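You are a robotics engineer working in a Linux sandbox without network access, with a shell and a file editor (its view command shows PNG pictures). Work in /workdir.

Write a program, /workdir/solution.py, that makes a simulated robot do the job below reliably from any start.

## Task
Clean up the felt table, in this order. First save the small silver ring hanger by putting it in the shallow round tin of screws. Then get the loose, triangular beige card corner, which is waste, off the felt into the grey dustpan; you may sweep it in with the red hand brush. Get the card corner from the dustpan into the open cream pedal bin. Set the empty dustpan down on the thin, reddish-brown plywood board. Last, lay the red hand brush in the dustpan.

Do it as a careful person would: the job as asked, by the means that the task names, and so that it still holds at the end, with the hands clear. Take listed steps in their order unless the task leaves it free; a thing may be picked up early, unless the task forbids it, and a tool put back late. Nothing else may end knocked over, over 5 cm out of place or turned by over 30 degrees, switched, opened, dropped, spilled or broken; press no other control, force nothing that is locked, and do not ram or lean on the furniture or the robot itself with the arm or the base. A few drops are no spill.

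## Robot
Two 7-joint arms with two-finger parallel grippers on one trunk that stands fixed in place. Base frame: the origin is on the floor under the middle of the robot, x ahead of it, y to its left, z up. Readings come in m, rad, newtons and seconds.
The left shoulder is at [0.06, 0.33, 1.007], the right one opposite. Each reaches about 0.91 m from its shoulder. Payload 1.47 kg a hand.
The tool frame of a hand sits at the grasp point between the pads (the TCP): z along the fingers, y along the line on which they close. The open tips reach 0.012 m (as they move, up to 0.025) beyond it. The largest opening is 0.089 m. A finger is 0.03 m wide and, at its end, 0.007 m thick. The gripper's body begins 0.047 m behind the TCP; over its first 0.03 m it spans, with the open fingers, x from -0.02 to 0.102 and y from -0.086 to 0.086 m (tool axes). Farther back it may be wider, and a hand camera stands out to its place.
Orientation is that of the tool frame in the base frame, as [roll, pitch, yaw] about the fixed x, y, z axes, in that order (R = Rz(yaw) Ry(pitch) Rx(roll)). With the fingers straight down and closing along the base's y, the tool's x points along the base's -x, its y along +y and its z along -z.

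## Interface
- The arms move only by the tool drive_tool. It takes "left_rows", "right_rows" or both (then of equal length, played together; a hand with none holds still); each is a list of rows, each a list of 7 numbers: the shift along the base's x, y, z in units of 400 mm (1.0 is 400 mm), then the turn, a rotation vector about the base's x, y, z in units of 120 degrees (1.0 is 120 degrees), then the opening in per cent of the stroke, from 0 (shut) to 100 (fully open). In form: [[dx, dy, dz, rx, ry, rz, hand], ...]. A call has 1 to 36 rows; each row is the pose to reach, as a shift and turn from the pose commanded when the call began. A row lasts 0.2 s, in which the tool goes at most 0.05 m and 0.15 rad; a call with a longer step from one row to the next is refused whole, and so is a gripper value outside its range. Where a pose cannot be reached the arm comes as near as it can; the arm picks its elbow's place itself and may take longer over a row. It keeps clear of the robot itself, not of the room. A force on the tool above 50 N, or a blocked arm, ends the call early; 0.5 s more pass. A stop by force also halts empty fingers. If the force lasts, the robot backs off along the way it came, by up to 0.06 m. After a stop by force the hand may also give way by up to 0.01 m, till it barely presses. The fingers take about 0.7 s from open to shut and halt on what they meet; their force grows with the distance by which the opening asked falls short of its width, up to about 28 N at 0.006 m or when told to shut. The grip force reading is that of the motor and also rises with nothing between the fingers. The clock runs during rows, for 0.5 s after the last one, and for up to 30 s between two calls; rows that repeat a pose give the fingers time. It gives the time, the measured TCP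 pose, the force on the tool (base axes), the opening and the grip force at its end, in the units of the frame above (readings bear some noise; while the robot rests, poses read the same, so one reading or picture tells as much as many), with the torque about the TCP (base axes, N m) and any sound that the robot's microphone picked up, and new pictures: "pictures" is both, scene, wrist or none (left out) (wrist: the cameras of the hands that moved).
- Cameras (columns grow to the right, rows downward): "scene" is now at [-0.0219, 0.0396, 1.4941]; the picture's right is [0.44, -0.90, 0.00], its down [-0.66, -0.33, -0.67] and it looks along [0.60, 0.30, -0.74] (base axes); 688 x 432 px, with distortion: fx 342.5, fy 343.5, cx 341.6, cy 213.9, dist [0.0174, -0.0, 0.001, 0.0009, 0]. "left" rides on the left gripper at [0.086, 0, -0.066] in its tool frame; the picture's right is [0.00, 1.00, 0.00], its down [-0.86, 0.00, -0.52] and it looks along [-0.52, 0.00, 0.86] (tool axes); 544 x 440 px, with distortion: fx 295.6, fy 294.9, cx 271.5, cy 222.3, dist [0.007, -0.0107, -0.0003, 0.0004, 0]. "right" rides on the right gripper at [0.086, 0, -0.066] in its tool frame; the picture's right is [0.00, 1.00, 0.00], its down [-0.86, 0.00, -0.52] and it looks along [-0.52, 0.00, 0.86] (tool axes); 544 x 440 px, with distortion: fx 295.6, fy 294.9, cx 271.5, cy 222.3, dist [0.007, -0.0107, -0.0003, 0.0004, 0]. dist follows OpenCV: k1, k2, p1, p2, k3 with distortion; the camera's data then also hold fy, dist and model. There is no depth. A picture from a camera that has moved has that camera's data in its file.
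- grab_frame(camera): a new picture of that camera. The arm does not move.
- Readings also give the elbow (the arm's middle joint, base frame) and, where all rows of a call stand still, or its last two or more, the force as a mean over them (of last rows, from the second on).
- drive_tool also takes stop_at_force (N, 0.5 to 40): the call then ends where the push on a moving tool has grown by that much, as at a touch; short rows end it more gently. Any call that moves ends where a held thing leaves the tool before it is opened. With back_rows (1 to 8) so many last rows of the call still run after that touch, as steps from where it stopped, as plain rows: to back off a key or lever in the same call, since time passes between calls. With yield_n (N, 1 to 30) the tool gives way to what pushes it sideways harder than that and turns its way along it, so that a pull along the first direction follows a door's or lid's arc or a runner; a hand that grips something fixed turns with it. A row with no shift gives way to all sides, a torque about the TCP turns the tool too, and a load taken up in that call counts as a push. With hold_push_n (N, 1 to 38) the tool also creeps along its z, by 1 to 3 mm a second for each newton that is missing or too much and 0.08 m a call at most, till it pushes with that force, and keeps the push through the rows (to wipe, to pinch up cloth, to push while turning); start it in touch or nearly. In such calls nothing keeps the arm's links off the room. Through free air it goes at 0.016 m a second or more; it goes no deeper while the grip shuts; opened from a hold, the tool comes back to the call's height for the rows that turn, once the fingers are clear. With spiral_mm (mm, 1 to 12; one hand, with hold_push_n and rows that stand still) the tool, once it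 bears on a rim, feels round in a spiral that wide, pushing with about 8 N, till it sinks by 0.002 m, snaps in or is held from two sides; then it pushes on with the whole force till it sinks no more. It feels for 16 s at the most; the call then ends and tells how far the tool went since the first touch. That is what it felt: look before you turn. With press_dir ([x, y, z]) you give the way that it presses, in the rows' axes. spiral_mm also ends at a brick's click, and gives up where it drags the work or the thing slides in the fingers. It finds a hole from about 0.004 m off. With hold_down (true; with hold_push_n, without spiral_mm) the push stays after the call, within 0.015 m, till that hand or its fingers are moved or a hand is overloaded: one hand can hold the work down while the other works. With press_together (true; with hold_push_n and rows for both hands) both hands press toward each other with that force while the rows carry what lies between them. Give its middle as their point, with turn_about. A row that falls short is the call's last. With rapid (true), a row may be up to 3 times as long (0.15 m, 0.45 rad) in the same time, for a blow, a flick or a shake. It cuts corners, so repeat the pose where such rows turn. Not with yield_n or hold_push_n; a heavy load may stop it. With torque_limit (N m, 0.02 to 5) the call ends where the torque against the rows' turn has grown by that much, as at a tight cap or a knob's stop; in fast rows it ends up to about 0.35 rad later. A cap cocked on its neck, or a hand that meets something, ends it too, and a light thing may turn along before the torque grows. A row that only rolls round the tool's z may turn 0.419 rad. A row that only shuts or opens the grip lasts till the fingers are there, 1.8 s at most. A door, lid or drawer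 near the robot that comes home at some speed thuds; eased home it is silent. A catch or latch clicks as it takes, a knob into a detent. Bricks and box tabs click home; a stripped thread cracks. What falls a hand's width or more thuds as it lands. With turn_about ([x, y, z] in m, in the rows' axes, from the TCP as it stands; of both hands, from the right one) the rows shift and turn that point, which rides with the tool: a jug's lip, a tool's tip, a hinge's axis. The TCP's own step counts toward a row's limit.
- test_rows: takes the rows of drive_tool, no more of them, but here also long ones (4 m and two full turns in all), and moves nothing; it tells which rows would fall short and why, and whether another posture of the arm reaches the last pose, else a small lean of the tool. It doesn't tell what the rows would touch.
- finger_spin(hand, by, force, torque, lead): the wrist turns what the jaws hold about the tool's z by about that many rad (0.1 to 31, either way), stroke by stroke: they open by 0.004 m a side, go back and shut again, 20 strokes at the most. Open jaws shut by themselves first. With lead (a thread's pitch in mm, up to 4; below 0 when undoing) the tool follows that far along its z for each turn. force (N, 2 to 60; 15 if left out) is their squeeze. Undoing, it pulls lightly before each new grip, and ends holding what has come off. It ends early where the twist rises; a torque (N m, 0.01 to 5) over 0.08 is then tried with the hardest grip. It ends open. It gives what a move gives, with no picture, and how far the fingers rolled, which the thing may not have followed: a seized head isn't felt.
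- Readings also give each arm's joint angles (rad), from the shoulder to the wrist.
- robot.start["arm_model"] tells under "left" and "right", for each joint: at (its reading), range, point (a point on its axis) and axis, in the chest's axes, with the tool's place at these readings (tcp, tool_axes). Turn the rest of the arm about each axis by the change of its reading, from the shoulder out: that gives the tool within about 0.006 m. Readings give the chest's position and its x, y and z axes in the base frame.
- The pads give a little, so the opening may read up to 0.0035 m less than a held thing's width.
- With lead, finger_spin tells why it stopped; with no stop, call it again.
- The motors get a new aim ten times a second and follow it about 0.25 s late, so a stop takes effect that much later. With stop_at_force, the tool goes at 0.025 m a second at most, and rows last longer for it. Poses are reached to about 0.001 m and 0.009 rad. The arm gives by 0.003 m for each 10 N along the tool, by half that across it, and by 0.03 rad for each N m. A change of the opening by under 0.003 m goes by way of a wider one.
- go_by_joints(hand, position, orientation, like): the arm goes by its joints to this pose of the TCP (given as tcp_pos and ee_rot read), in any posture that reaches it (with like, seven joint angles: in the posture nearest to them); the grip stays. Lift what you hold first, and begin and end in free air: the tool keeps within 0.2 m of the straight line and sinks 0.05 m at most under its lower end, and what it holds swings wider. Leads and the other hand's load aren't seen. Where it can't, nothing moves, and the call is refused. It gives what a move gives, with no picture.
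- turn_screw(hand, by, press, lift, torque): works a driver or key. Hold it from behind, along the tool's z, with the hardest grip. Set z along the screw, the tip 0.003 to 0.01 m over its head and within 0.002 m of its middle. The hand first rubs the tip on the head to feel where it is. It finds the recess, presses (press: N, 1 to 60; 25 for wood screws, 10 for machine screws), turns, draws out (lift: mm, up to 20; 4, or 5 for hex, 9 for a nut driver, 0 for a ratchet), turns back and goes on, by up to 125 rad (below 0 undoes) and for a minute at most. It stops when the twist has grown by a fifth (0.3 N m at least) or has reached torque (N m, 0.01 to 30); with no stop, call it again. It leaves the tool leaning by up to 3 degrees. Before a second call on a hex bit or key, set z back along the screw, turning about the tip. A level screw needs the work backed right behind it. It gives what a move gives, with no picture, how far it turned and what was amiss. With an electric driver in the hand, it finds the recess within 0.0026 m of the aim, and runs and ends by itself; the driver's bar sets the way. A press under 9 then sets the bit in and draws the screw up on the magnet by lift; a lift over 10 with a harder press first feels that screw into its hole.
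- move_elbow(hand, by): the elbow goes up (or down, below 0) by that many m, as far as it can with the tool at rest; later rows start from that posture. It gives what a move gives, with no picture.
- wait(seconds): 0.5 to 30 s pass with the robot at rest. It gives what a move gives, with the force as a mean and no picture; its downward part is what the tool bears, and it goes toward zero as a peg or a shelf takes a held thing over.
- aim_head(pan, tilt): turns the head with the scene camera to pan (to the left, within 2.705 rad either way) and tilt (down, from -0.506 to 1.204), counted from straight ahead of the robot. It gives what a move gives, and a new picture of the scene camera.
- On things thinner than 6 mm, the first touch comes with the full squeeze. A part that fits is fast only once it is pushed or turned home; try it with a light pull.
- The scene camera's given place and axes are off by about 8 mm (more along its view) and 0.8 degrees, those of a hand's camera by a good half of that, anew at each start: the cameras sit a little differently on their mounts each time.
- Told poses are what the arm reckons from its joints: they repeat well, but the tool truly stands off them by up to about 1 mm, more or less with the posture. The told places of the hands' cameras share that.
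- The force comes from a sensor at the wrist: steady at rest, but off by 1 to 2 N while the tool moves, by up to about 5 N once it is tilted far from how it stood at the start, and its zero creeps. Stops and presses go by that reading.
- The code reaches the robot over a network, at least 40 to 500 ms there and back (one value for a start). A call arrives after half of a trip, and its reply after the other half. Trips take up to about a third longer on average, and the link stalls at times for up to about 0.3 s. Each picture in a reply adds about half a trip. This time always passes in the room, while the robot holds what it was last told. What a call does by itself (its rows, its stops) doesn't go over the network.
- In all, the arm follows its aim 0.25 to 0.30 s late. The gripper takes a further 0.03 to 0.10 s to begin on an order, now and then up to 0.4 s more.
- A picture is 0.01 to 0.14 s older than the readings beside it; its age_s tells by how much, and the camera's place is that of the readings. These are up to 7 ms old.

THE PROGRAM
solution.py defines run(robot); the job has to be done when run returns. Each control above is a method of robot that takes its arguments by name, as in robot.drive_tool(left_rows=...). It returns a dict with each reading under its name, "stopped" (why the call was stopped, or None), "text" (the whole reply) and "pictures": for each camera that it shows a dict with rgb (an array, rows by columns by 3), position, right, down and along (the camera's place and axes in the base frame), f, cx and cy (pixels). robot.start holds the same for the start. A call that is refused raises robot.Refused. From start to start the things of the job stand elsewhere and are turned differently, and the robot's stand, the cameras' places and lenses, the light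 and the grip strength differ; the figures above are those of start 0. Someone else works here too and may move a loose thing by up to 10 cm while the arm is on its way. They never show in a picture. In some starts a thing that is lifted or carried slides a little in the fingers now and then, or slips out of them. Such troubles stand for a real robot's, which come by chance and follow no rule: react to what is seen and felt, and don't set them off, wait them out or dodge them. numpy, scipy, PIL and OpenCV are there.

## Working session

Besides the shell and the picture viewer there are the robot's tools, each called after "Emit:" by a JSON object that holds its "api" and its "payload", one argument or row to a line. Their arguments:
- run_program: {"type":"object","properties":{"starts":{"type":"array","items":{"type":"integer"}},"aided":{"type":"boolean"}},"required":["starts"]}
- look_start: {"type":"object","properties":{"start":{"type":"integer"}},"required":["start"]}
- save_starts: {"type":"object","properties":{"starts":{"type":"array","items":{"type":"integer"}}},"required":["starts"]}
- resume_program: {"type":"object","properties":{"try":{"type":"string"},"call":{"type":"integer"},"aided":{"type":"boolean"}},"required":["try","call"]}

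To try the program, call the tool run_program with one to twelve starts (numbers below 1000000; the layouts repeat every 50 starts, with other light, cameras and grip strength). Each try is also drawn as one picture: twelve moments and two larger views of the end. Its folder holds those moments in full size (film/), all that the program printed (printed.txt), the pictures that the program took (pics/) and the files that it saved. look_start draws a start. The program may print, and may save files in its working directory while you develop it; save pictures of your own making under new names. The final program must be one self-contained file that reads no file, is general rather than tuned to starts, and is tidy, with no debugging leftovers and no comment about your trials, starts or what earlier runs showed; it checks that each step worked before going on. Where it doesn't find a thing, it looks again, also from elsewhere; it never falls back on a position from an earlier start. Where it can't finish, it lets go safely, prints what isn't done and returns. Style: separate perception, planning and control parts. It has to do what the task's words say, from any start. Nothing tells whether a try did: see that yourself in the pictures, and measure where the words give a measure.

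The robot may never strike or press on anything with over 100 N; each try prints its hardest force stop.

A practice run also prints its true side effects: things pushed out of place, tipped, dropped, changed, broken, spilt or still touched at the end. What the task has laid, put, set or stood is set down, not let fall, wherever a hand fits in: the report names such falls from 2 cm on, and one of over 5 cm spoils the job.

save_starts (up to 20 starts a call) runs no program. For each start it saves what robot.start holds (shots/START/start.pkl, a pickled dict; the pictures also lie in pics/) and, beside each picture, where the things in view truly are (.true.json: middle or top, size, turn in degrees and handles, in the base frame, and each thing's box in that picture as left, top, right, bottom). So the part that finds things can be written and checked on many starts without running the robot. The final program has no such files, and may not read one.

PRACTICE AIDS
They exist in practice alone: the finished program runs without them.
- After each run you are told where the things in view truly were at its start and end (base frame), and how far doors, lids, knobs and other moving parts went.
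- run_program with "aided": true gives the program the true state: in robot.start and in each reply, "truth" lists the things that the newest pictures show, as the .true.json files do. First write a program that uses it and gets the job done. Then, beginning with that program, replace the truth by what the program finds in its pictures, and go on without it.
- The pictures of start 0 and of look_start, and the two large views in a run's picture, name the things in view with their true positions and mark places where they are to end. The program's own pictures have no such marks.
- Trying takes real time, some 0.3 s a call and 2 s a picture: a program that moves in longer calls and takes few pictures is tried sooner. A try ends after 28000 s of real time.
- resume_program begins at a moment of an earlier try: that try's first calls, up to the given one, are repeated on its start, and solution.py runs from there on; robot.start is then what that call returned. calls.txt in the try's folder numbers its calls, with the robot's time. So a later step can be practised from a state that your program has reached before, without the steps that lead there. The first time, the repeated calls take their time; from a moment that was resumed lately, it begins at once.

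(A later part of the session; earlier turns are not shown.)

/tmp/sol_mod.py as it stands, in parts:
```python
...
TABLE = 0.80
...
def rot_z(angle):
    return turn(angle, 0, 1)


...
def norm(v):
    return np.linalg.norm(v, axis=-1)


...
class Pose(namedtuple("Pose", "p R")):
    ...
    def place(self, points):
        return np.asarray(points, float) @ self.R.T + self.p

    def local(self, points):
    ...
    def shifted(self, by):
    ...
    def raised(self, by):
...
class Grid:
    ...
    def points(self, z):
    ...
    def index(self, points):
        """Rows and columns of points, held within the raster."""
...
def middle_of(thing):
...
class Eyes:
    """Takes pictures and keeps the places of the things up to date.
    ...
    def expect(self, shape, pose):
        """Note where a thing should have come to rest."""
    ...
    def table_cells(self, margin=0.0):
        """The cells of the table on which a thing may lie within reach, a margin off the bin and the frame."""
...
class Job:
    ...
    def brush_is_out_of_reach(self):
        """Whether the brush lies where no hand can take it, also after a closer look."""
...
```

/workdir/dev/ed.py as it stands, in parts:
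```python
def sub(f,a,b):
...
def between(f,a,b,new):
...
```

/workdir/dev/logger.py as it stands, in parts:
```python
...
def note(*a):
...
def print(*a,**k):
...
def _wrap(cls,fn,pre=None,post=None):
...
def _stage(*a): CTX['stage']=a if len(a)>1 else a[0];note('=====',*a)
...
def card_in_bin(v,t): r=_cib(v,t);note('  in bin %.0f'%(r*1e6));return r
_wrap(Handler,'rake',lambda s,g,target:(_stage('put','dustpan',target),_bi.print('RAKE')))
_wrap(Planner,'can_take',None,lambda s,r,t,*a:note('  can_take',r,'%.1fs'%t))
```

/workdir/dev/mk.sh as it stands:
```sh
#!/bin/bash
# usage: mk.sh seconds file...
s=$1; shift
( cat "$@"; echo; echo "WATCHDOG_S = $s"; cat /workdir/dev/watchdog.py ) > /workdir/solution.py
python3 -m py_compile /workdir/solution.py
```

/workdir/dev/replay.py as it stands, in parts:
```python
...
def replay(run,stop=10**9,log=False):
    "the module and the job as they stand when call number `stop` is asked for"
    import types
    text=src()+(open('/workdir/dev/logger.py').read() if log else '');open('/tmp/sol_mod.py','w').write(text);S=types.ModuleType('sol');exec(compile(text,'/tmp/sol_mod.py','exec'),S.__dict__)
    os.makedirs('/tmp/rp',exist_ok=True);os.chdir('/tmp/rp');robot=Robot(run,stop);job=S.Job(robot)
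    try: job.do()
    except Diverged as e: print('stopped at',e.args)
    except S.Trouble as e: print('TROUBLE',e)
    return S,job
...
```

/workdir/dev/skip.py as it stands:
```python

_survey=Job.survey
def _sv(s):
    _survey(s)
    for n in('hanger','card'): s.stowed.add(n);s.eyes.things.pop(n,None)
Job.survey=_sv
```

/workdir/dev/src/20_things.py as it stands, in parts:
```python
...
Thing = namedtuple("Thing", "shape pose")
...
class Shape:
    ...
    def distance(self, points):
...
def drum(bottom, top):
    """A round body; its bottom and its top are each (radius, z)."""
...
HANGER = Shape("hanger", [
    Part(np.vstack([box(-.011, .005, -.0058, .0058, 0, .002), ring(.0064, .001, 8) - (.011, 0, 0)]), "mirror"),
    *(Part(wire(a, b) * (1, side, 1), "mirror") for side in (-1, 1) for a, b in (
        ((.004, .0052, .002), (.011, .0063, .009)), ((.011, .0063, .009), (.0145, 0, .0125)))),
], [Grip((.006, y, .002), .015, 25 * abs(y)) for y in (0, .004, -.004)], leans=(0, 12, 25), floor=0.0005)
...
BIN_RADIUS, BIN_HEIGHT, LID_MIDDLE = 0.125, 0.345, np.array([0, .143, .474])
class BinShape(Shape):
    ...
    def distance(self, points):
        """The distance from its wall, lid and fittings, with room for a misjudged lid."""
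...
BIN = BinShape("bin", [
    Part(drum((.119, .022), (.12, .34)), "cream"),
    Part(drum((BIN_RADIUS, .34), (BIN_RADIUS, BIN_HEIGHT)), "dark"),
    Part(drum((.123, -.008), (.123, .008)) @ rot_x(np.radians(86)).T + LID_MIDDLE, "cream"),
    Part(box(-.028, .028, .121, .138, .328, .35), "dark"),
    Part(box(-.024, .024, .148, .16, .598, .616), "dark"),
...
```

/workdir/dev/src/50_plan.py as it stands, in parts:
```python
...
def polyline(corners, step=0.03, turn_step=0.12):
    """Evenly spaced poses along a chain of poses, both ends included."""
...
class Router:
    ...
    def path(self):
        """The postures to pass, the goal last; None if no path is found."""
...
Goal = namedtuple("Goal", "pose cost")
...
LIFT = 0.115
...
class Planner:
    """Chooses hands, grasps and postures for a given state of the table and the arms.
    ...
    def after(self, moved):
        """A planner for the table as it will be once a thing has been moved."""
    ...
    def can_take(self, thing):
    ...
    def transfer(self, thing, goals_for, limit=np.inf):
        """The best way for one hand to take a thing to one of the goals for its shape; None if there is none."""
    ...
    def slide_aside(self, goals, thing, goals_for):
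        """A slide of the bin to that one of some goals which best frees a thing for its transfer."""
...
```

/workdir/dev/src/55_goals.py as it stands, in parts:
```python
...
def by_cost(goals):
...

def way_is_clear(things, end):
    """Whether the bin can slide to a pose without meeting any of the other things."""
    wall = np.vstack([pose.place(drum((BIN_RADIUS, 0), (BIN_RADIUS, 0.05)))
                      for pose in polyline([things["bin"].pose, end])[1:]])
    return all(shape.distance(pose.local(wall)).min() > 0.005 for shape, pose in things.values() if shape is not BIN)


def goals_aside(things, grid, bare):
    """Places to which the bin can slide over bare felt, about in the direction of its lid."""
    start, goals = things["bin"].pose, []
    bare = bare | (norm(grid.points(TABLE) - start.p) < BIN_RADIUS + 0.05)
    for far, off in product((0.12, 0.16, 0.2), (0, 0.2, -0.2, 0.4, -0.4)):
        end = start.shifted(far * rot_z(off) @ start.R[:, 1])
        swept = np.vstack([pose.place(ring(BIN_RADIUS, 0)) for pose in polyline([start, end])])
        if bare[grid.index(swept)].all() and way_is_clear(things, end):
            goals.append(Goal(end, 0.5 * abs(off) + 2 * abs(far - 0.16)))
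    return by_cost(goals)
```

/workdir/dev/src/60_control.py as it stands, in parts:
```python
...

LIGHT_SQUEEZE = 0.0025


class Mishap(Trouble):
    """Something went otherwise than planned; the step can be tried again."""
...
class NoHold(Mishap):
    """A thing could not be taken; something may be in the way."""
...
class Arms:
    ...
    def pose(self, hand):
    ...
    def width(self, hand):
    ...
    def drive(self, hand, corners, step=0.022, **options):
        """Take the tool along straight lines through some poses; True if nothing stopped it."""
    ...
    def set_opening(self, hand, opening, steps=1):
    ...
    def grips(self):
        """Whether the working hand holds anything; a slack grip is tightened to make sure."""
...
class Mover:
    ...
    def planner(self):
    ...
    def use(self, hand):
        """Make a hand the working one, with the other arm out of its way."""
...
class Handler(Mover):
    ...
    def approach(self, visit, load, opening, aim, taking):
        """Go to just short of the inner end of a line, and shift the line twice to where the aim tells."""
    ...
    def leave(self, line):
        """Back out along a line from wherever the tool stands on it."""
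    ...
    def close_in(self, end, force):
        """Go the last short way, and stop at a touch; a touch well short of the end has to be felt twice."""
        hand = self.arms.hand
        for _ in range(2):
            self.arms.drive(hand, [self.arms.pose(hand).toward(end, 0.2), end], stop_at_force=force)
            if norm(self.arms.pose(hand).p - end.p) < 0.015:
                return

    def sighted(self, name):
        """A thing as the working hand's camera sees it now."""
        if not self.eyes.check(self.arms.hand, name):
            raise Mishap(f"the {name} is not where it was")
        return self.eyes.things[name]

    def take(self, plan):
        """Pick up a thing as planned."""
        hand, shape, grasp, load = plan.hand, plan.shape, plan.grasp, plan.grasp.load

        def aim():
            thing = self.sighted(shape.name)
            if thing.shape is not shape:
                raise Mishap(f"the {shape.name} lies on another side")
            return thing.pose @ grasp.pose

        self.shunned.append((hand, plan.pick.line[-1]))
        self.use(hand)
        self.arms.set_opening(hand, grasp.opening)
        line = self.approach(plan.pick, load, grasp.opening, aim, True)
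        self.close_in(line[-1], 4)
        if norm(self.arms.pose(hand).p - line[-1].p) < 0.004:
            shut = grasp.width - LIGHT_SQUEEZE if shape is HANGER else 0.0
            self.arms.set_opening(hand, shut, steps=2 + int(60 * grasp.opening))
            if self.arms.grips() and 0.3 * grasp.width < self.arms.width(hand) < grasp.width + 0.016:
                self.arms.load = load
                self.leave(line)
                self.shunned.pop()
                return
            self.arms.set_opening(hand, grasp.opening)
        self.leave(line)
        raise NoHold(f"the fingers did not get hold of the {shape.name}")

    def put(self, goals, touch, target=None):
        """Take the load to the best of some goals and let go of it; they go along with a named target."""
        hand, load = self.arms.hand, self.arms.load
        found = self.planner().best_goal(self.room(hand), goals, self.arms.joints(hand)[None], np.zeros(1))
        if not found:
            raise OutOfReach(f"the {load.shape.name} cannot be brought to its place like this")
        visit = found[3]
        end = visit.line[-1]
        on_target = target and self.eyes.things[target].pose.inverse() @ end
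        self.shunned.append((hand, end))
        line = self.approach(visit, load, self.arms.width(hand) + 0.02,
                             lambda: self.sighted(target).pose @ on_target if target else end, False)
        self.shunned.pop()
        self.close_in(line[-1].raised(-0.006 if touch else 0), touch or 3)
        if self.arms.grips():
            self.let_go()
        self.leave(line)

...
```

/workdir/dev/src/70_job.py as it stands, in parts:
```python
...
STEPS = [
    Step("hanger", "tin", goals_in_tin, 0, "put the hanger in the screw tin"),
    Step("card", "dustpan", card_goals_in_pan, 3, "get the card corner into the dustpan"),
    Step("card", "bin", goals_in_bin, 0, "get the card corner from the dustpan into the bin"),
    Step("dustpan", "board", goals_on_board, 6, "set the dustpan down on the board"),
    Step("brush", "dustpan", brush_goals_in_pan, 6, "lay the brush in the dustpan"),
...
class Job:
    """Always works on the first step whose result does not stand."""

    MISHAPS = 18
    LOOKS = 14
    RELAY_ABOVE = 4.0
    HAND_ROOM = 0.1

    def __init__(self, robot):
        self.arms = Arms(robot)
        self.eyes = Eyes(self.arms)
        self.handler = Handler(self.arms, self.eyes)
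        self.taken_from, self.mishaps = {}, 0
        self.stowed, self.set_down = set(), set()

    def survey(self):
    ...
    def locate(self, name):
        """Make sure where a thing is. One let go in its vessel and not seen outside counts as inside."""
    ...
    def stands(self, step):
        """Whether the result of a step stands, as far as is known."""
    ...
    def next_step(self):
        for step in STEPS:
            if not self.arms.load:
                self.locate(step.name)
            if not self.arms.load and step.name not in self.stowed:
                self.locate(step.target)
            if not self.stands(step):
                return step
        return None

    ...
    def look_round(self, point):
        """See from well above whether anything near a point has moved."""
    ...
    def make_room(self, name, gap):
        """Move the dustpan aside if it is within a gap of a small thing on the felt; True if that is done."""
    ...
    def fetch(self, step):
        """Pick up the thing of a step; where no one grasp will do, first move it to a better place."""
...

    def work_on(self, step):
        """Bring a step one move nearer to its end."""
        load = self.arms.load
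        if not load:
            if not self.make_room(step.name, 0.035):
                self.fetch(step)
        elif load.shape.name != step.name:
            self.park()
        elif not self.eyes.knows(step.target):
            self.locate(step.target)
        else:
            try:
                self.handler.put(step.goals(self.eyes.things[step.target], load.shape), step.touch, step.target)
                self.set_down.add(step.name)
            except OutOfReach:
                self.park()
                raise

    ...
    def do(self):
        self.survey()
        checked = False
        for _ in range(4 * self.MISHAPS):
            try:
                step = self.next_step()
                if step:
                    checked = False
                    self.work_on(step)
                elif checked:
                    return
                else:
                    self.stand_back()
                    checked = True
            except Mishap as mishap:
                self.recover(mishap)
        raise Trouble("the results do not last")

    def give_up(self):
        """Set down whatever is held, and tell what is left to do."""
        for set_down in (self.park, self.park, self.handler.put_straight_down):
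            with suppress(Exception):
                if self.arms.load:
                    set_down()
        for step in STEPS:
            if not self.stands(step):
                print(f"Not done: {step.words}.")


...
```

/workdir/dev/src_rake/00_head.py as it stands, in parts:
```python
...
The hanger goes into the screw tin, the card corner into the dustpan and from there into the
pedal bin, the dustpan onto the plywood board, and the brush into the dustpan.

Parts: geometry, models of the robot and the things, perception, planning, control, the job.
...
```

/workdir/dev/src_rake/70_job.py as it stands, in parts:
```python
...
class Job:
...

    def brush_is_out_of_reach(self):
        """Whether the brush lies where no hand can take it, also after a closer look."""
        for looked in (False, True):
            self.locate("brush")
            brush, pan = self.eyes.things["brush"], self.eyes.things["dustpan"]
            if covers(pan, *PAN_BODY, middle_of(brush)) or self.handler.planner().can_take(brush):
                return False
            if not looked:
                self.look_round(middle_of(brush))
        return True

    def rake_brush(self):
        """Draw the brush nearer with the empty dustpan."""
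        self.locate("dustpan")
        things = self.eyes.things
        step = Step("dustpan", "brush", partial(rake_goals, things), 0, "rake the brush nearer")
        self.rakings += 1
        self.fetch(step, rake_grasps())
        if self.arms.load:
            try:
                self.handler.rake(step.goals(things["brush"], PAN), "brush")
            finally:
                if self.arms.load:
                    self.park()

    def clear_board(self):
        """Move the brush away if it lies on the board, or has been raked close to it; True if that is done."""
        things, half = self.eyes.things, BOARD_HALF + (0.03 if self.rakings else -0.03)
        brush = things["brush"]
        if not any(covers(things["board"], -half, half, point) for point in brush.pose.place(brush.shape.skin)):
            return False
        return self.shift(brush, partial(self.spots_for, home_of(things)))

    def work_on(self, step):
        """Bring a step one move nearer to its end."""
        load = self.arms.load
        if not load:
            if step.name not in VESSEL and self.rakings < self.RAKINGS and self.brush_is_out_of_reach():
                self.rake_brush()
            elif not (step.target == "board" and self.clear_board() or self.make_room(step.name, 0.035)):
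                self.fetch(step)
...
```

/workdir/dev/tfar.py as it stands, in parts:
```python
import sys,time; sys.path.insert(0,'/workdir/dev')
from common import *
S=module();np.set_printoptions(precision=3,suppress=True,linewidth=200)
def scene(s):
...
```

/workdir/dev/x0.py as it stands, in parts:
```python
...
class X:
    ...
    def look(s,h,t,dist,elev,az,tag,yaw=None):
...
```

```bash
cd /workdir/dev; cat > /tmp/e2.py <<'EOF'
import sys; sys.path.insert(0,'/workdir/dev')
from ed import *
between('55','def way_is_clear(',None,'''def goals_aside(things, grid, bare):
    """Places to which the bin can slide over bare felt, about in the direction of its lid."""
    start, goals = things["bin"].pose, []
    bare = bare | (norm(grid.points(TABLE) - start.p) < BIN_RADIUS + 0.05)
    for far, off in product((0.12, 0.16, 0.2), (0, 0.2, -0.2, 0.4, -0.4)):
        end = start.shifted(far * rot_z(off) @ start.R[:, 1])
        swept = np.vstack([pose.place(drum((BIN_RADIUS, 0), (BIN_RADIUS, 0.05))) for pose in polyline([start, end])[1:]])
        gap = min(shape.distance(pose.local(swept)).min() for shape, pose in things.values() if shape is not BIN)
        if gap > 0.01 and bare[grid.index(swept)].all():
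            goals.append(Goal(end, 0.5 * abs(off) + 2 * abs(far - 0.16)))
    return by_cost(goals)
''')
between('60','    def take(self, plan):','    def put(self, goals','''    def grip(self, plan):
        """Shut the fingers on a thing as planned; gives the line on which the hand came."""
        hand, shape, grasp = plan.hand, plan.shape, plan.grasp

        def aim():
            thing = self.sighted(shape.name)
            if thing.shape is not shape:
                raise Mishap(f"the {shape.name} lies on another side")
            return thing.pose @ grasp.pose

        self.shunned.append((hand, plan.pick.line[-1]))
        self.use(hand)
        self.arms.set_opening(hand, grasp.opening)
        line = self.approach(plan.pick, grasp.load, grasp.opening, aim, True)
        self.close_in(line[-1], 4)
        if norm(self.arms.pose(hand).p - line[-1].p) < 0.004:
            shut = grasp.width - LIGHT_SQUEEZE if shape is HANGER else 0.0
            self.arms.set_opening(hand, shut, steps=2 + int(60 * grasp.opening))
            if self.arms.grips() and 0.3 * grasp.width < self.arms.width(hand) < grasp.width + 0.016:
                return line
            self.arms.set_opening(hand, grasp.opening)
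        self.leave(line)
        raise NoHold(f"the fingers did not get hold of the {shape.name}")

    def take(self, plan):
        """Pick up a thing as planned."""
        line = self.grip(plan)
        self.arms.load = plan.grasp.load
        self.leave(line)
        self.shunned.pop()

    def slide(self, plan):
        """Slide the bin as planned; a slight lift of its rim keeps it from tipping."""
        self.grip(plan)
        hand, before = plan.hand, self.eyes.things["bin"].pose
        start, way = self.arms.pose(hand), plan.goal.pose.p - before.p
        self.arms.drive(hand, [start.raised(RIM_LIFT), start.shifted(way).raised(RIM_LIFT)], stop_at_force=25)
        way = (self.arms.pose(hand).p - start.p) * [1, 1, 0]
        self.arms.drive(hand, [start.shifted(way)], stop_at_force=25)
        self.arms.set_opening(hand, plan.grasp.opening, steps=3)
        self.eyes.expect(BIN, before.shifted(way))
        self.leave([start.shifted(way).raised(LIFT), start.shifted(way)])
        self.shunned.pop()

''')
sub('60','LIGHT_SQUEEZE = 0.0025\n','LIGHT_SQUEEZE = 0.0025\nRIM_LIFT = 0.005\n')
sub('70','''    LOOKS = 14
''','''    LOOKS = 14
    SLIDES = 3
''')
sub('70','''        self.taken_from, self.mishaps = {}, 0
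''','''        self.taken_from, self.mishaps = {}, 0
        self.bin_home, self.slides = None, 0
''')
between('70','    def work_on(self, step):','        elif load.shape.name != step.name:','''    def brush_is_out_of_reach(self):
        """Whether the brush lies where no hand can take it, also after a closer look."""
        for looked in (False, True):
            self.locate("brush")
            if self.handler.planner().can_take(self.eyes.things["brush"]):
                return False
            if not looked:
                self.look_round(middle_of(self.eyes.things["brush"]))
        return True

    def slide_bin_aside(self, step):
        """Make way for a hand to the thing of a step; True if that is done."""
        eyes = self.eyes
        self.slides += 1
        self.look_round(eyes.things["bin"].pose.place((0, 2 * BIN_RADIUS, 0)))
        self.locate("bin")
        things = eyes.things
        goals = goals_aside(things, eyes.CELLS, eyes.bare & eyes.table_cells())
        plan = self.handler.planner().slide_aside(goals, things[step.name], partial(step.goals, things[step.target]))
        if plan:
            self.bin_home = self.bin_home or things["bin"].pose
            self.handler.slide(plan)
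            self.locate("bin")
        return bool(plan)

    def bin_is_aside(self):
        return bool(self.bin_home) and norm(self.eyes.things["bin"].pose.p - self.bin_home.p) > 0.025

    def slide_bin_back(self):
        self.locate("bin")
        plan = self.handler.planner().slide(Goal(self.bin_home, 0))
        if not plan:
            raise NoHold("no hand can slide the bin back")
        self.handler.slide(plan)
        self.locate("bin")

    def clear_the_way(self, step):
        """Move what keeps the hands from the thing of a step, if anything does; True if that is done."""
        if step.name != "brush":
            return self.make_room(step.name, 0.035)
        return self.slides < self.SLIDES and self.brush_is_out_of_reach() and self.slide_bin_aside(step)

    def work_on(self, step):
        """Bring a step one move nearer to its end."""
        load = self.arms.load
        if not load:
            if not self.clear_the_way(step):
                self.fetch(step)
''')
sub('70','''                    self.work_on(step)
                elif checked:''','''                    self.work_on(step)
                elif self.bin_is_aside():
                    checked = False
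                    self.slide_bin_back()
                elif checked:''')
sub('70','''        """Set down whatever is held, and tell what is left to do."""''','''        """Set down whatever is held, put the bin back, and tell what is left to do."""''')
sub('70','''        for step in STEPS:
            if not self.stands(step):
                print(f"Not done: {step.words}.")
''','''        for _ in range(2):
            with suppress(Exception):
                if self.bin_is_aside():
                    self.slide_bin_back()
        for step in STEPS:
            if not self.stands(step):
                print(f"Not done: {step.words}.")
        if self.bin_is_aside():
            print("Not done: slide the bin back to its place.")
''')
sub('00','''pedal bin, the dustpan onto the plywood board, and the brush into the dustpan.
''','''pedal bin, the dustpan onto the plywood board, and the brush into the dustpan. A bin that keeps
the hands from the brush is slid aside, and back at the end.
''')
sub('/workdir/dev/logger.py','''_wrap(Handler,'rake',lambda s,g,target:(_stage('put','dustpan',target),_bi.print('RAKE')))''','''_wrap(Handler,'slide',lambda s,p:(_stage('take','bin',None),print('SLIDE',p.hand,round(p.cost,2),(p.goal.pose.p-s.eyes.things['bin'].pose.p).round(3))))
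_wrap(Planner,'slide_aside',None,lambda s,r,t,*a:note('  slide_aside',len(a[0]),'goals',r and r.cost,'%.1fs'%t))''')
EOF
python3 /tmp/e2.py; cat > tslide.py <<'EOF'
from tfar import *
from functools import partial
for s in map(int,sys.argv[1:]):
    th,W,front,J=scene(s);G=S.Eyes.CELLS;pts=G.points(S.TABLE)
    bare=pts@front[0]>front[1]
    t=time.time();goals=S.goals_aside(th,G,bare);print(s,len(goals),'goals',round(time.time()-t,1),'front gap',th['bin'].pose.p@front[0]-front[1])
    P=S.Planner(th,W,front,J);t=time.time();print(' can take',P.can_take(th['brush']),round(time.time()-t,1))
    for g in goals:
        f=P.after(S.Thing(S.BIN,g.pose)).transfer(th['brush'],partial(S.brush_goals_in_pan,th['dustpan']));sl=P.slide(g)
        print('   ',(g.pose.p-th['bin'].pose.p),round(g.cost,2),f and round(f.cost,2),sl and (sl.hand,round(sl.cost,2)),flush=True)
    t=time.time();p=P.slide_aside(goals,th['brush'],partial(S.brush_goals_in_pan,th['dustpan']));print(' plan',p and (p.hand,p.cost,p.goal.pose.p-th['bin'].pose.p),round(time.time()-t,1))
    if p:
        q=P.after(S.Thing(S.BIN,p.goal.pose)).slide(S.Goal(th['bin'].pose,0));print(' back',q and (q.hand,q.cost))
EOF
export OMP_NUM_THREADS=1; for s in 0 46 144; do timeout 300 python3 tslide.py $s > /tmp/ts$s.txt 2>&1 & done; wait; cat /tmp/ts0.txt /tmp/ts46.txt /tmp/ts144.txt
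```

```text
0 4 goals 0.0 front gap 0.16200000000000003
 can take False 1.0
    [-0.026 -0.117  0.   ] 0.18 4.56 ('left', np.float64(0.34))
    [-0.003 -0.16   0.   ] 0.2 4.06 ('left', np.float64(0.34))
    [-0.002 -0.12   0.   ] 0.28 4.36 ('left', np.float64(0.34))
    [-0.004 -0.2    0.   ] 0.28 None ('left', np.float64(0.34))
 plan ('left', np.float64(0.34325550758051304), array([-0.003, -0.16 ,  0.   ])) 5.5
 back ('left', np.float64(0.21466914713018884))
46 12 goals 0.0 front gap 0.17999999999999994
 can take False 1.2
    [ 0.055 -0.15   0.   ] 0.0 4.0 ('left', np.float64(0.12))
    [ 0.041 -0.113  0.   ] 0.08 5.94 ('left', np.float64(0.12))
    [ 0.068 -0.188  0.   ] 0.08 3.5 ('left', np.float64(0.12))
    [ 0.084 -0.136  0.   ] 0.1 5.09 ('left', np.float64(0.12))
    [ 0.024 -0.158  0.   ] 0.1 3.52 ('left', np.float64(0.12))
    [ 0.063 -0.102  0.   ] 0.18 None ('left', np.float64(0.12))
    [ 0.018 -0.119  0.   ] 0.18 5.54 ('left', np.float64(0.12))
    [ 0.03  -0.198  0.   ] 0.18 3.37 ('left', np.float64(0.12))
    [-0.008 -0.16   0.   ] 0.2 3.33 ('left', np.float64(0.12))
    [ 0.082 -0.088  0.   ] 0.28 None ('left', np.float64(0.12))
    [-0.006 -0.12   0.   ] 0.28 5.57 ('left', np.float64(0.12))
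    [-0.01 -0.2   0.  ] 0.28 3.46 ('left', np.float64(0.12))
 plan ('left', np.float64(0.11763602084549078), array([-0.008, -0.16 ,  0.   ])) 10.3
 back ('left', np.float64(0.16700763762693893))
144 6 goals 0.0 front gap 0.11700000000000008
 can take False 0.1
    [ 0.024 -0.158  0.   ] 0.1 None ('left', np.float64(0.41))
    [ 0.018 -0.119  0.   ] 0.18 None ('left', np.float64(0.41))
    [ 0.029 -0.198  0.   ] 0.18 None ('left', np.float64(0.41))
    [ 0.055 -0.15   0.   ] 0.2 None ('left', np.float64(0.38))
    [ 0.041 -0.113  0.   ] 0.28 None ('left', np.float64(0.41))
    [ 0.068 -0.188  0.   ] 0.28 None ('left', np.float64(0.41))
 plan None 0.9
```

```bash
cd /workdir/dev; ./mk.sh 520 src/*.py logger.py skip.py; cat watchdog.py
```

```text
import threading as _th, os as _os, sys as _sys
_inner_run = run
def run(robot):
    def _die():
        print('WATCHDOG: too long'); _sys.stdout.flush(); _os._exit(3)
    _t = _th.Timer(WATCHDOG_S, _die); _t.daemon = True; _t.start()
    try:
        _inner_run(robot)
    finally:
        _t.cancel()
```

Emit:
{"api": "run_program", "payload": {
  "starts": [0,46,100,96,146,150],
  "aided": true
}}

```text
start 0: the program did not end by itself; ended at 292 s after 142 calls; force stops 0; side effects: none; picture: runs/054_start0/film.png
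truly, at the start (base frame, m): picture hanger middle [0.69, 0.18, 0.807], turned 0.0 degrees; screw tin middle [0.669, -0.216, 0.807], turned 58.0 degrees; card corner middle [0.406, -0.177, 0.813], turned -137.0 degrees; dustpan middle [0.57, 0.088, 0.832], turned -90.0 degrees; pedal bin middle [0.527, 0.447, 0.972], turned 156.0 degrees; plywood backing board middle [0.9, 0.15, 0.802], turned -90.0 degrees; hand brush middle [0.959, 0.549, 0.839], turned 154.0 degrees; pedal bin lid middle [0.468, 0.311, 1.274], turned to 94.0 degrees (shut 0.0, open 94.0)
truly, at the end (base frame, m): picture hanger middle [0.69, 0.18, 0.807], turned 0.0 degrees; screw tin middle [0.669, -0.216, 0.807], turned 58.0 degrees; card corner middle [0.406, -0.177, 0.813], turned -137.0 degrees; dustpan middle [0.884, 0.136, 0.836], turned 90.0 degrees; pedal bin middle [0.527, 0.447, 0.972], turned 156.0 degrees; plywood backing board middle [0.9, 0.15, 0.802], turned -90.0 degrees; hand brush middle [0.959, 0.549, 0.839], turned 154.0 degrees; pedal bin lid middle [0.468, 0.311, 1.274], turned to 94.0 degrees (shut 0.0, open 94.0)
truly, parts that move: pedal bin lid turns from 0 (shut) to 94 (open) degrees: 94 at the start, 94 to 94 on the way, 94 at the end; stapler base turns from 170 (shut) to 0 (open) degrees: 0.2 at the start, 0.2 to 0.2 on the way, 0.2 at the end
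Trying again: the way down is not free.
Trying again: the dustpan cannot be brought to its place like this.
Trying again: the way down is not free.
Trying again: the way down is not free.
Trying again: the dustpan cannot be brought to its place like this.
Trying again: the dustpan is not where it was.
SLIDE left 0.33 [-0.025 -0.117  0.   ]
WATCHDOG: too long

start 46: the program ran to its end; ended at 292 s after 145 calls; force stops 0; side effects: none; picture: runs/054_start46/film.png
truly, at the start (base frame, m): picture hanger middle [0.64, 0.13, 0.807], turned 0.0 degrees; screw tin middle [0.592, -0.213, 0.807], turned 72.0 degrees; card corner middle [0.357, -0.211, 0.813], turned -168.0 degrees; dustpan middle [0.52, 0.038, 0.832], turned -90.0 degrees; pedal bin middle [0.495, 0.414, 0.972], turned -160.0 degrees; plywood backing board middle [0.871, 0.096, 0.802], turned -91.0 degrees; hand brush middle [1.053, 0.453, 0.839], turned -167.0 degrees; pedal bin lid middle [0.547, 0.275, 1.274], turned to 94.0 degrees (shut 0.0, open 94.0)
truly, at the end (base frame, m): picture hanger middle [0.642, 0.125, 0.807], turned 25.0 degrees; screw tin middle [0.592, -0.213, 0.807], turned 72.0 degrees; card corner middle [0.357, -0.211, 0.813], turned -168.0 degrees; dustpan middle [0.87, 0.098, 0.836], turned -91.0 degrees; pedal bin middle [0.504, 0.412, 0.972], turned -156.0 degrees; plywood backing board middle [0.871, 0.096, 0.802], turned -91.0 degrees; hand brush middle [0.903, 0.081, 0.846], turned -151.0 degrees; pedal bin lid middle [0.563, 0.276, 1.274], turned to 94.0 degrees (shut 0.0, open 94.0); pedal middle [0.444, 0.549, 0.839], turned to -0.0 degrees (shut 0.0, open 6.0)
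truly, parts that move: pedal bin lid turns from 0 (shut) to 94 (open) degrees: 94 at the start, 94 to 94 on the way, 94 at the end; stapler base turns from 170 (shut) to 0 (open) degrees: 0.2 at the start, 0.2 to 0.2 on the way, 0.2 at the end; stapler handle turns from 0 (shut) to 8 (open) degrees: -0 at the start, -0 to -0 on the way, -0 at the end; pedal turns from 0 (shut) to 6 (open) degrees: -0 at the start, -0 to -0 on the way, -0 at the end
SLIDE left 0.09 [ 0.066 -0.189  0.   ]
SLIDE left 0.15 [-0.065  0.178  0.   ]
Trying again: the way down is not free.
SLIDE left 0.14 [-0.064  0.176  0.   ]
The table is cleaned up.

start 100: the program did not end by itself; ended at 307 s after 171 calls; force stops 0; side effects: bin was pushed out of place; picture: runs/054_start100/film.png
truly, at the start (base frame, m): picture hanger middle [0.689, 0.18, 0.807], turned 0.0 degrees; screw tin middle [0.669, -0.216, 0.807], turned 58.0 degrees; card corner middle [0.406, -0.177, 0.813], turned -137.0 degrees; dustpan middle [0.57, 0.088, 0.832], turned -90.0 degrees; pedal bin middle [0.527, 0.447, 0.972], turned 156.0 degrees; plywood backing board middle [0.9, 0.15, 0.802], turned -90.0 degrees; hand brush middle [0.959, 0.55, 0.839], turned 154.0 degrees; pedal bin lid middle [0.468, 0.312, 1.274], turned to 94.0 degrees (shut 0.0, open 94.0)
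truly, at the end (base frame, m): screw tin middle [0.669, -0.216, 0.807], turned 58.0 degrees; card corner middle [0.406, -0.177, 0.813], turned -137.0 degrees; dustpan middle [0.885, 0.139, 0.836], turned -90.0 degrees; pedal bin middle [0.532, 0.291, 0.972], turned 161.0 degrees; plywood backing board middle [0.9, 0.15, 0.802], turned -90.0 degrees; hand brush middle [0.932, 0.09, 0.847], turned 177.0 degrees; cardboard strip middle [0.87, -0.143, 0.801], turned -90.0 degrees; rag middle [1.009, -0.146, 0.825], its own corners [[0.989, -0.104, 0.803], [1.096, -0.082, 0.809], [1.074, -0.239, 0.842], [0.959, -0.171, 0.8]], 42% lying open; stapler base middle [1.097, -0.043, 0.802], turned to 0.2 degrees (shut 170.0, open 0.0); stapler handle middle [1.097, -0.158, 0.822], turned to -0.0 degrees (shut 0.0, open 8.0); screwdriver middle [1.244, -0.001, 0.812], turned -90.0 degrees; creased cardboard sheet middle [0.946, -0.325, 0.801], turned -90.0 degrees; pedal middle [0.58, 0.433, 0.839], turned to -0.0 degrees (shut 0.0, open 6.0)
truly, parts that move: pedal bin lid turns from 0 (shut) to 94 (open) degrees: 94 at the start, 94 to 94 on the way, 94 at the end; stapler base turns from 170 (shut) to 0 (open) degrees: 0.2 at the start, 0.2 to 0.2 on the way, 0.2 at the end; stapler handle turns from 0 (shut) to 8 (open) degrees: -0 at the start, -0 to -0 on the way, -0 at the end; pedal turns from 0 (shut) to 6 (open) degrees: -0 at the start, -0 to -0 on the way, -0 at the end
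Trying again: the way down is not free.
Trying again: the way down is not free.
Trying again: the dustpan cannot be brought to its place like this.
SLIDE left 0.54 [-0.002 -0.16   0.   ]
relay brush direct 4.7 None 0s
WATCHDOG: too long

start 96: the program ran to its end; ended at 288 s after 149 calls; force stops 0; side effects: none; picture: runs/054_start96/film.png
truly, at the start (base frame, m): picture hanger middle [0.64, 0.13, 0.807], turned 0.0 degrees; screw tin middle [0.592, -0.213, 0.807], turned 72.0 degrees; card corner middle [0.357, -0.211, 0.813], turned -168.0 degrees; dustpan middle [0.52, 0.038, 0.832], turned -90.0 degrees; pedal bin middle [0.495, 0.414, 0.972], turned -160.0 degrees; plywood backing board middle [0.871, 0.096, 0.802], turned -91.0 degrees; hand brush middle [1.053, 0.453, 0.839], turned -167.0 degrees; pedal bin lid middle [0.547, 0.275, 1.274], turned to 94.0 degrees (shut 0.0, open 94.0)
truly, at the end (base frame, m): picture hanger middle [0.64, 0.13, 0.807], turned 0.0 degrees; screw tin middle [0.592, -0.213, 0.807], turned 72.0 degrees; card corner middle [0.357, -0.211, 0.813], turned -168.0 degrees; dustpan middle [0.853, 0.078, 0.836], turned 89.0 degrees; pedal bin middle [0.5, 0.41, 0.972], turned -151.0 degrees; plywood backing board middle [0.871, 0.096, 0.802], turned -91.0 degrees; hand brush middle [0.873, 0.178, 0.847], turned -136.0 degrees; pedal bin lid middle [0.57, 0.28, 1.274], turned to 94.0 degrees (shut 0.0, open 94.0); pedal middle [0.428, 0.542, 0.839], turned to -0.0 degrees (shut 0.0, open 6.0)
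truly, parts that move: pedal bin lid turns from 0 (shut) to 94 (open) degrees: 94 at the start, 94 to 94 on the way, 94 at the end; stapler base turns from 170 (shut) to 0 (open) degrees: 0.2 at the start, 0.2 to 0.2 on the way, 0.2 at the end; stapler handle turns from 0 (shut) to 8 (open) degrees: -0 at the start, -0 to -0 on the way, -0 at the end; pedal turns from 0 (shut) to 6 (open) degrees: -0 at the start, -0 to -0 on the way, -0 at the end
Trying again: the way down is not free.
SLIDE left 0.09 [-0.015 -0.199  0.   ]
Trying again: the way down is not free.
SLIDE left 0.14 [-0.015 -0.199  0.   ]
SLIDE left 0.16 [0.009 0.178 0.   ]
The table is cleaned up.

start 146: the program ran to its end; ended at 231 s after 120 calls; force stops 0; side effects: none; picture: runs/054_start146/film.png
truly, at the start (base frame, m): picture hanger middle [0.64, 0.13, 0.807], turned 0.0 degrees; screw tin middle [0.592, -0.213, 0.807], turned 72.0 degrees; card corner middle [0.357, -0.211, 0.813], turned -168.0 degrees; dustpan middle [0.52, 0.038, 0.832], turned -90.0 degrees; pedal bin middle [0.495, 0.414, 0.972], turned -160.0 degrees; plywood backing board middle [0.871, 0.096, 0.802], turned -91.0 degrees; hand brush middle [1.053, 0.453, 0.839], turned -167.0 degrees; pedal bin lid middle [0.547, 0.275, 1.274], turned to 94.0 degrees (shut 0.0, open 94.0)
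truly, at the end (base frame, m): picture hanger middle [0.64, 0.13, 0.807], turned 0.0 degrees; screw tin middle [0.592, -0.213, 0.807], turned 72.0 degrees; card corner middle [0.357, -0.211, 0.813], turned -168.0 degrees; dustpan middle [0.865, 0.109, 0.836], turned -90.0 degrees; pedal bin middle [0.494, 0.407, 0.972], turned -151.0 degrees; plywood backing board middle [0.871, 0.096, 0.802], turned -91.0 degrees; hand brush middle [0.898, 0.075, 0.846], turned -149.0 degrees; pedal bin lid middle [0.565, 0.277, 1.274], turned to 94.0 degrees (shut 0.0, open 94.0); pedal middle [0.422, 0.538, 0.839], turned to -0.0 degrees (shut 0.0, open 6.0)
truly, parts that move: pedal bin lid turns from 0 (shut) to 94 (open) degrees: 94 at the start, 94 to 94 on the way, 94 at the end; stapler base turns from 170 (shut) to 0 (open) degrees: 0.2 at the start, 0.2 to 0.2 on the way, 0.2 at the end; stapler handle turns from 0 (shut) to 8 (open) degrees: -0 at the start, -0 to -0 on the way, -0 at the end; pedal turns from 0 (shut) to 6 (open) degrees: -0 at the start, -0 to -0 on the way, -0 at the end
SLIDE left 0.1 [-0.012 -0.16   0.   ]
SLIDE left 0.2 [-0.005  0.141  0.   ]
The table is cleaned up.

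start 150: the program ran to its end; ended at 256 s after 136 calls; force stops 0; side effects: none; picture: runs/054_start150/film.png
truly, at the start (base frame, m): picture hanger middle [0.69, 0.18, 0.807], turned 0.0 degrees; screw tin middle [0.669, -0.216, 0.807], turned 58.0 degrees; card corner middle [0.406, -0.177, 0.813], turned -137.0 degrees; dustpan middle [0.57, 0.088, 0.832], turned -90.0 degrees; pedal bin middle [0.527, 0.447, 0.972], turned 156.0 degrees; plywood backing board middle [0.9, 0.15, 0.802], turned -90.0 degrees; hand brush middle [0.959, 0.549, 0.839], turned 154.0 degrees; pedal bin lid middle [0.468, 0.311, 1.274], turned to 94.0 degrees (shut 0.0, open 94.0)
truly, at the end (base frame, m): picture hanger middle [0.69, 0.18, 0.807], turned 0.0 degrees; screw tin middle [0.669, -0.216, 0.807], turned 58.0 degrees; card corner middle [0.406, -0.177, 0.813], turned -137.0 degrees; dustpan middle [0.886, 0.135, 0.836], turned -91.0 degrees; pedal bin middle [0.537, 0.442, 0.972], turned 156.0 degrees; plywood backing board middle [0.9, 0.15, 0.802], turned -90.0 degrees; hand brush middle [0.937, 0.086, 0.84], turned 169.0 degrees; pedal bin lid middle [0.477, 0.307, 1.274], turned to 94.0 degrees (shut 0.0, open 94.0)
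truly, parts that move: pedal bin lid turns from 0 (shut) to 94 (open) degrees: 94 at the start, 94 to 94 on the way, 94 at the end; stapler base turns from 170 (shut) to 0 (open) degrees: 0.2 at the start, 0.2 to 0.2 on the way, 0.2 at the end; stapler handle turns from 0 (shut) to 8 (open) degrees: -0 at the start, -0 to -0 on the way, -0 at the end; pedal turns from 0 (shut) to 6 (open) degrees: -0 at the start, -0 to -0 on the way, -0 at the end
SLIDE left 0.3 [-0.005 -0.16   0.   ]
relay brush direct 4.1 None 0s
SLIDE left 0.29 [0.004 0.153 0.   ]
The table is cleaned up.
```

```bash
cd /workdir/runs; grep -v "go_by\|^  find\|aim_h" 054_start0/log.txt | cut -c1-170 | head -110
```

```text
survey ['bin 3/-0', 'dustpan 3/1', 'board 7/-0', 'card 4/0', 'tin 5/-0', 'brush 9/2', 'hanger 5/0'] [Wall(normal=array([ 0.   ,  0.992, -0.13 ]), offset=np.float64(0.5408
  transfer left c1.6 g0.7 x0.03 lean 0 roll 0 3.6s
===== take dustpan None
 13   44.0 drive l p[ 0.408 -0.029  1.1  ] w0.0297 g0 F[-0.1 -0.1 -0.1] 
 18    0.0 grab_ left
 19   55.7 drive l p[0.693 0.053 0.872] w0.0297 g0 F[ 0.1 -0.2  0. ] 
 20    0.0 grab_ left
 22   61.7 drive l p[0.69  0.064 0.832] w0.0297 g0 F[ 0.1 -0.2  0. ] 
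 23   63.8 drive l p[0.69  0.064 0.832] w0.0029 g26 F[ 0.4  0.  -0.1] 
 24   66.9 drive l p[0.691 0.062 0.947] w0.0029 g25 F[ 0.1  0.1 -2.1]  [dustpan (0.57, 0.086, 0.945, -90.0, 1) rel[-0.023  0.121  0.002]]
===== put dustpan board
 32    0.0 grab_ left
 34   83.7 drive l p[0.694 0.088 0.951] w0.0029 g25 F[ 0.2  0.5 -2.7]  [dustpan (0.815, 0.065, 0.95, 90.0, 1) rel[-0.023  0.122  0.001]]
>> Trying again: the way down is not free.
===== put dustpan board
===== put dustpan None
 42  100.1 drive l p[0.691 0.064 0.873] w0.0029 g25 F[-0.1 -0.3 -2.5]  [dustpan (0.57, 0.089, 0.871, -90.0, 1) rel[-0.024  0.121  0.002]]
 43  103.1 drive l p[0.69  0.064 0.832] w0.0029 g25 F[-0.4 -0.2 -1.3] STOP stopped in row 3 (left hand): the force on the tool changed by as much as was asked; the comman
 44  105.4 drive l p[0.691 0.064 0.832] w0.0172 g0 F[ 0.1  0.  -0.1] 
 45  107.5 drive l p[0.69  0.062 0.948] w0.0172 g0 F[ 0.1 -0.5 -0.2] 
>> Trying again: the dustpan cannot be brought to its place like this.
===== look dustpan None
 46    0.0 grab_ left
  transfer left c2.0 g0.7 x0.03 lean 15 roll 0 1.1s
===== take dustpan None
 47  110.8 drive l p[0.69  0.063 0.948] w0.0304 g0 F[ 0.2 -0.3  0. ] 
  route 3 0.03 [0.073 0.074] 0.2s
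 53    0.0 grab_ left
 54  123.6 drive l p[0.446 0.06  0.874] w0.0304 g0 F[ 0.5 -0.2  0. ] 
 55    0.0 grab_ left
 56  127.1 drive l p[0.446 0.056 0.834] w0.0304 g0 F[ 0.  -0.2  0.2] 
 57  129.3 drive l p[0.446 0.056 0.834] w0.0033 g25 F[ 0.5 -0.3  0.5] 
 58  131.6 drive l p[0.446 0.057 0.949] w0.0029 g26 F[ 0.9  0.2 -2.3]  [dustpan (0.567, 0.09, 0.944, -90.0, 1) rel[-0.032 -0.121 -0.004]]
===== put dustpan board
  route 2 0.03 [0.039 0.052] 0.3s
 63    0.0 grab_ left
 65  142.1 drive l p[0.686 0.037 0.953] w0.0033 g25 F[ 0.3  0.  -2.1] 
>> Trying again: the way down is not free.
===== put dustpan board
 68    0.0 grab_ left
 70  148.8 drive l p[0.686 0.037 0.953] w0.0033 g25 F[ 0.1 -0.3 -2.2] 
>> Trying again: the way down is not free.
===== put dustpan board
===== put dustpan None
  route 4 0.03 [0.049 0.039] 0.6s
 78  165.2 drive l p[0.447 0.056 0.874] w0.0033 g25 F[ 0.2 -0.1 -1.8]  [dustpan (0.568, 0.088, 0.87, -90.0, 1) rel[-0.031 -0.122 -0.004]]
 79  168.2 drive l p[0.447 0.056 0.834] w0.0029 g26 F[ 0.  -0.1 -1.2] STOP stopped in row 3 (left hand): the force on the tool changed by as much as was asked; the comman
 80  170.5 drive l p[0.447 0.057 0.834] w0.0176 g0 F[ 0.3 -0.1  0.2] 
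 81  172.6 drive l p[0.445 0.057 0.948] w0.0176 g0 F[ 0.3 -0.1  0. ] 
>> Trying again: the dustpan cannot be brought to its place like this.
===== look dustpan None
 82    0.0 grab_ left
  transfer left c1.9 g0.7 x0.02 lean 30 roll 0 1.0s
===== take dustpan None
 83  175.8 drive l p[0.445 0.057 0.948] w0.0297 g0 F[ 0.1 -0.1  0.3] 
 85    0.0 grab_ left
 86  181.9 drive l p[0.445 0.061 0.876] w0.0297 g0 F[0.4 0.3 0.2]  [dustpan (0.515, 0.136, 0.832, -91.0, 0) rel[-0.086 -0.071  0.001]]
 87    0.0 grab_ left
 89  186.6 drive l p[0.445 0.062 0.95 ] w0.0297 g0 F[0.1 0.2 0. ] 
>> Trying again: the dustpan is not where it was.
===== look dustpan None
 90    0.0 grab_ left
  transfer left c2.1 g0.7 x0.03 lean 15 roll 0 1.7s
===== take dustpan None
 92  192.4 drive l p[0.444 0.062 0.95 ] w0.0297 g0 F[ 0.3 -0.1  0.2] 
100    0.0 grab_ left
101  210.2 drive l p[0.637 0.101 0.874] w0.0297 g0 F[-0.1 -0.4 -0.2] 
102    0.0 grab_ left
103  213.5 drive l p[0.636 0.102 0.834] w0.0297 g0 F[ 0.  -0.4  0. ] 
104  215.7 drive l p[0.636 0.102 0.834] w0.0029 g25 F[-0.3 -0.3  0. ] 
105  219.0 drive l p[0.611 0.037 0.95 ] w0.0033 g25 F[ 0.  -0.2 -2.4]  [dustpan (0.491, 0.073, 0.946, -91.0, 1) rel[ 0.031 -0.121  0.012]]
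===== put dustpan board
  route 2 0.03 [0.069 0.035] 0.3s
114    0.0 grab_ left
116  243.1 drive l p[0.762 0.17  0.878] w0.0033 g25 F[ 0.3  0.1 -2.1]  [dustpan (0.884, 0.137, 0.875, 90.0, 0) rel[ 0.03  -0.122  0.012]]
117    0.0 grab_ left
119  248.7 drive l p[0.763 0.168 0.838] w0.0029 g25 F[ 0.5  0.  -1.2] STOP stopped in row 3 (left hand): the force on the tool changed by as much as was asked; the comman
120  250.3 drive l p[0.763 0.169 0.838] w0.0176 g0 F[0.1 0.  0.3] 
121  253.2 drive l p[0.687 0.063 0.953] w0.0176 g0 F[0.1 0.1 0.1] 
===== look dustpan None
122    0.0 grab_ left
  vantage [0.882 0.137 0.8  ] 0.48 left 0.1s
124  258.2 drive l p[0.687 0.063 0.953] w0.0889 g0 F[ 0.3 -0.2  0.3] 
  route 2 0.03 [0.036 0.08 ] 0.1s
131    0.0 grab_ left
  can_take False 0.5s
  vantage [0.948 0.551 0.838] 0.45 left 0.1s
132  271.9 drive l p[0.692 0.111 1.137] w0.0889 g0 F[-0.1 -0.1  0.1] 
135    0.0 grab_ left
  can_take False 0.3s
  vantage [0.429 0.219 0.8  ] 0.45 left 0.1s
136  277.3 drive l p[0.697 0.264 1.182] w0.0889 g0 F[-0.2  0.1 -0.3] 
  route 3 0.03 [0.016 0.078] 0.1s
141    0.0 grab_ left
  transfer left c5.1 g0.6 x0.08 lean 49 roll -22 1.5s
  transfer left c4.9 g0.6 x0.08 lean 49 roll -22 1.2s
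  transfer None 0.9s
  transfer None 1.0s
  transfer None 0.8s
  slide_aside 5 goals 0.3254029118922429 5.8s
===== take bin None
>> SLIDE left 0.33 [-0.025 -0.117  0.   ]
>> WATCHDOG: too long
```

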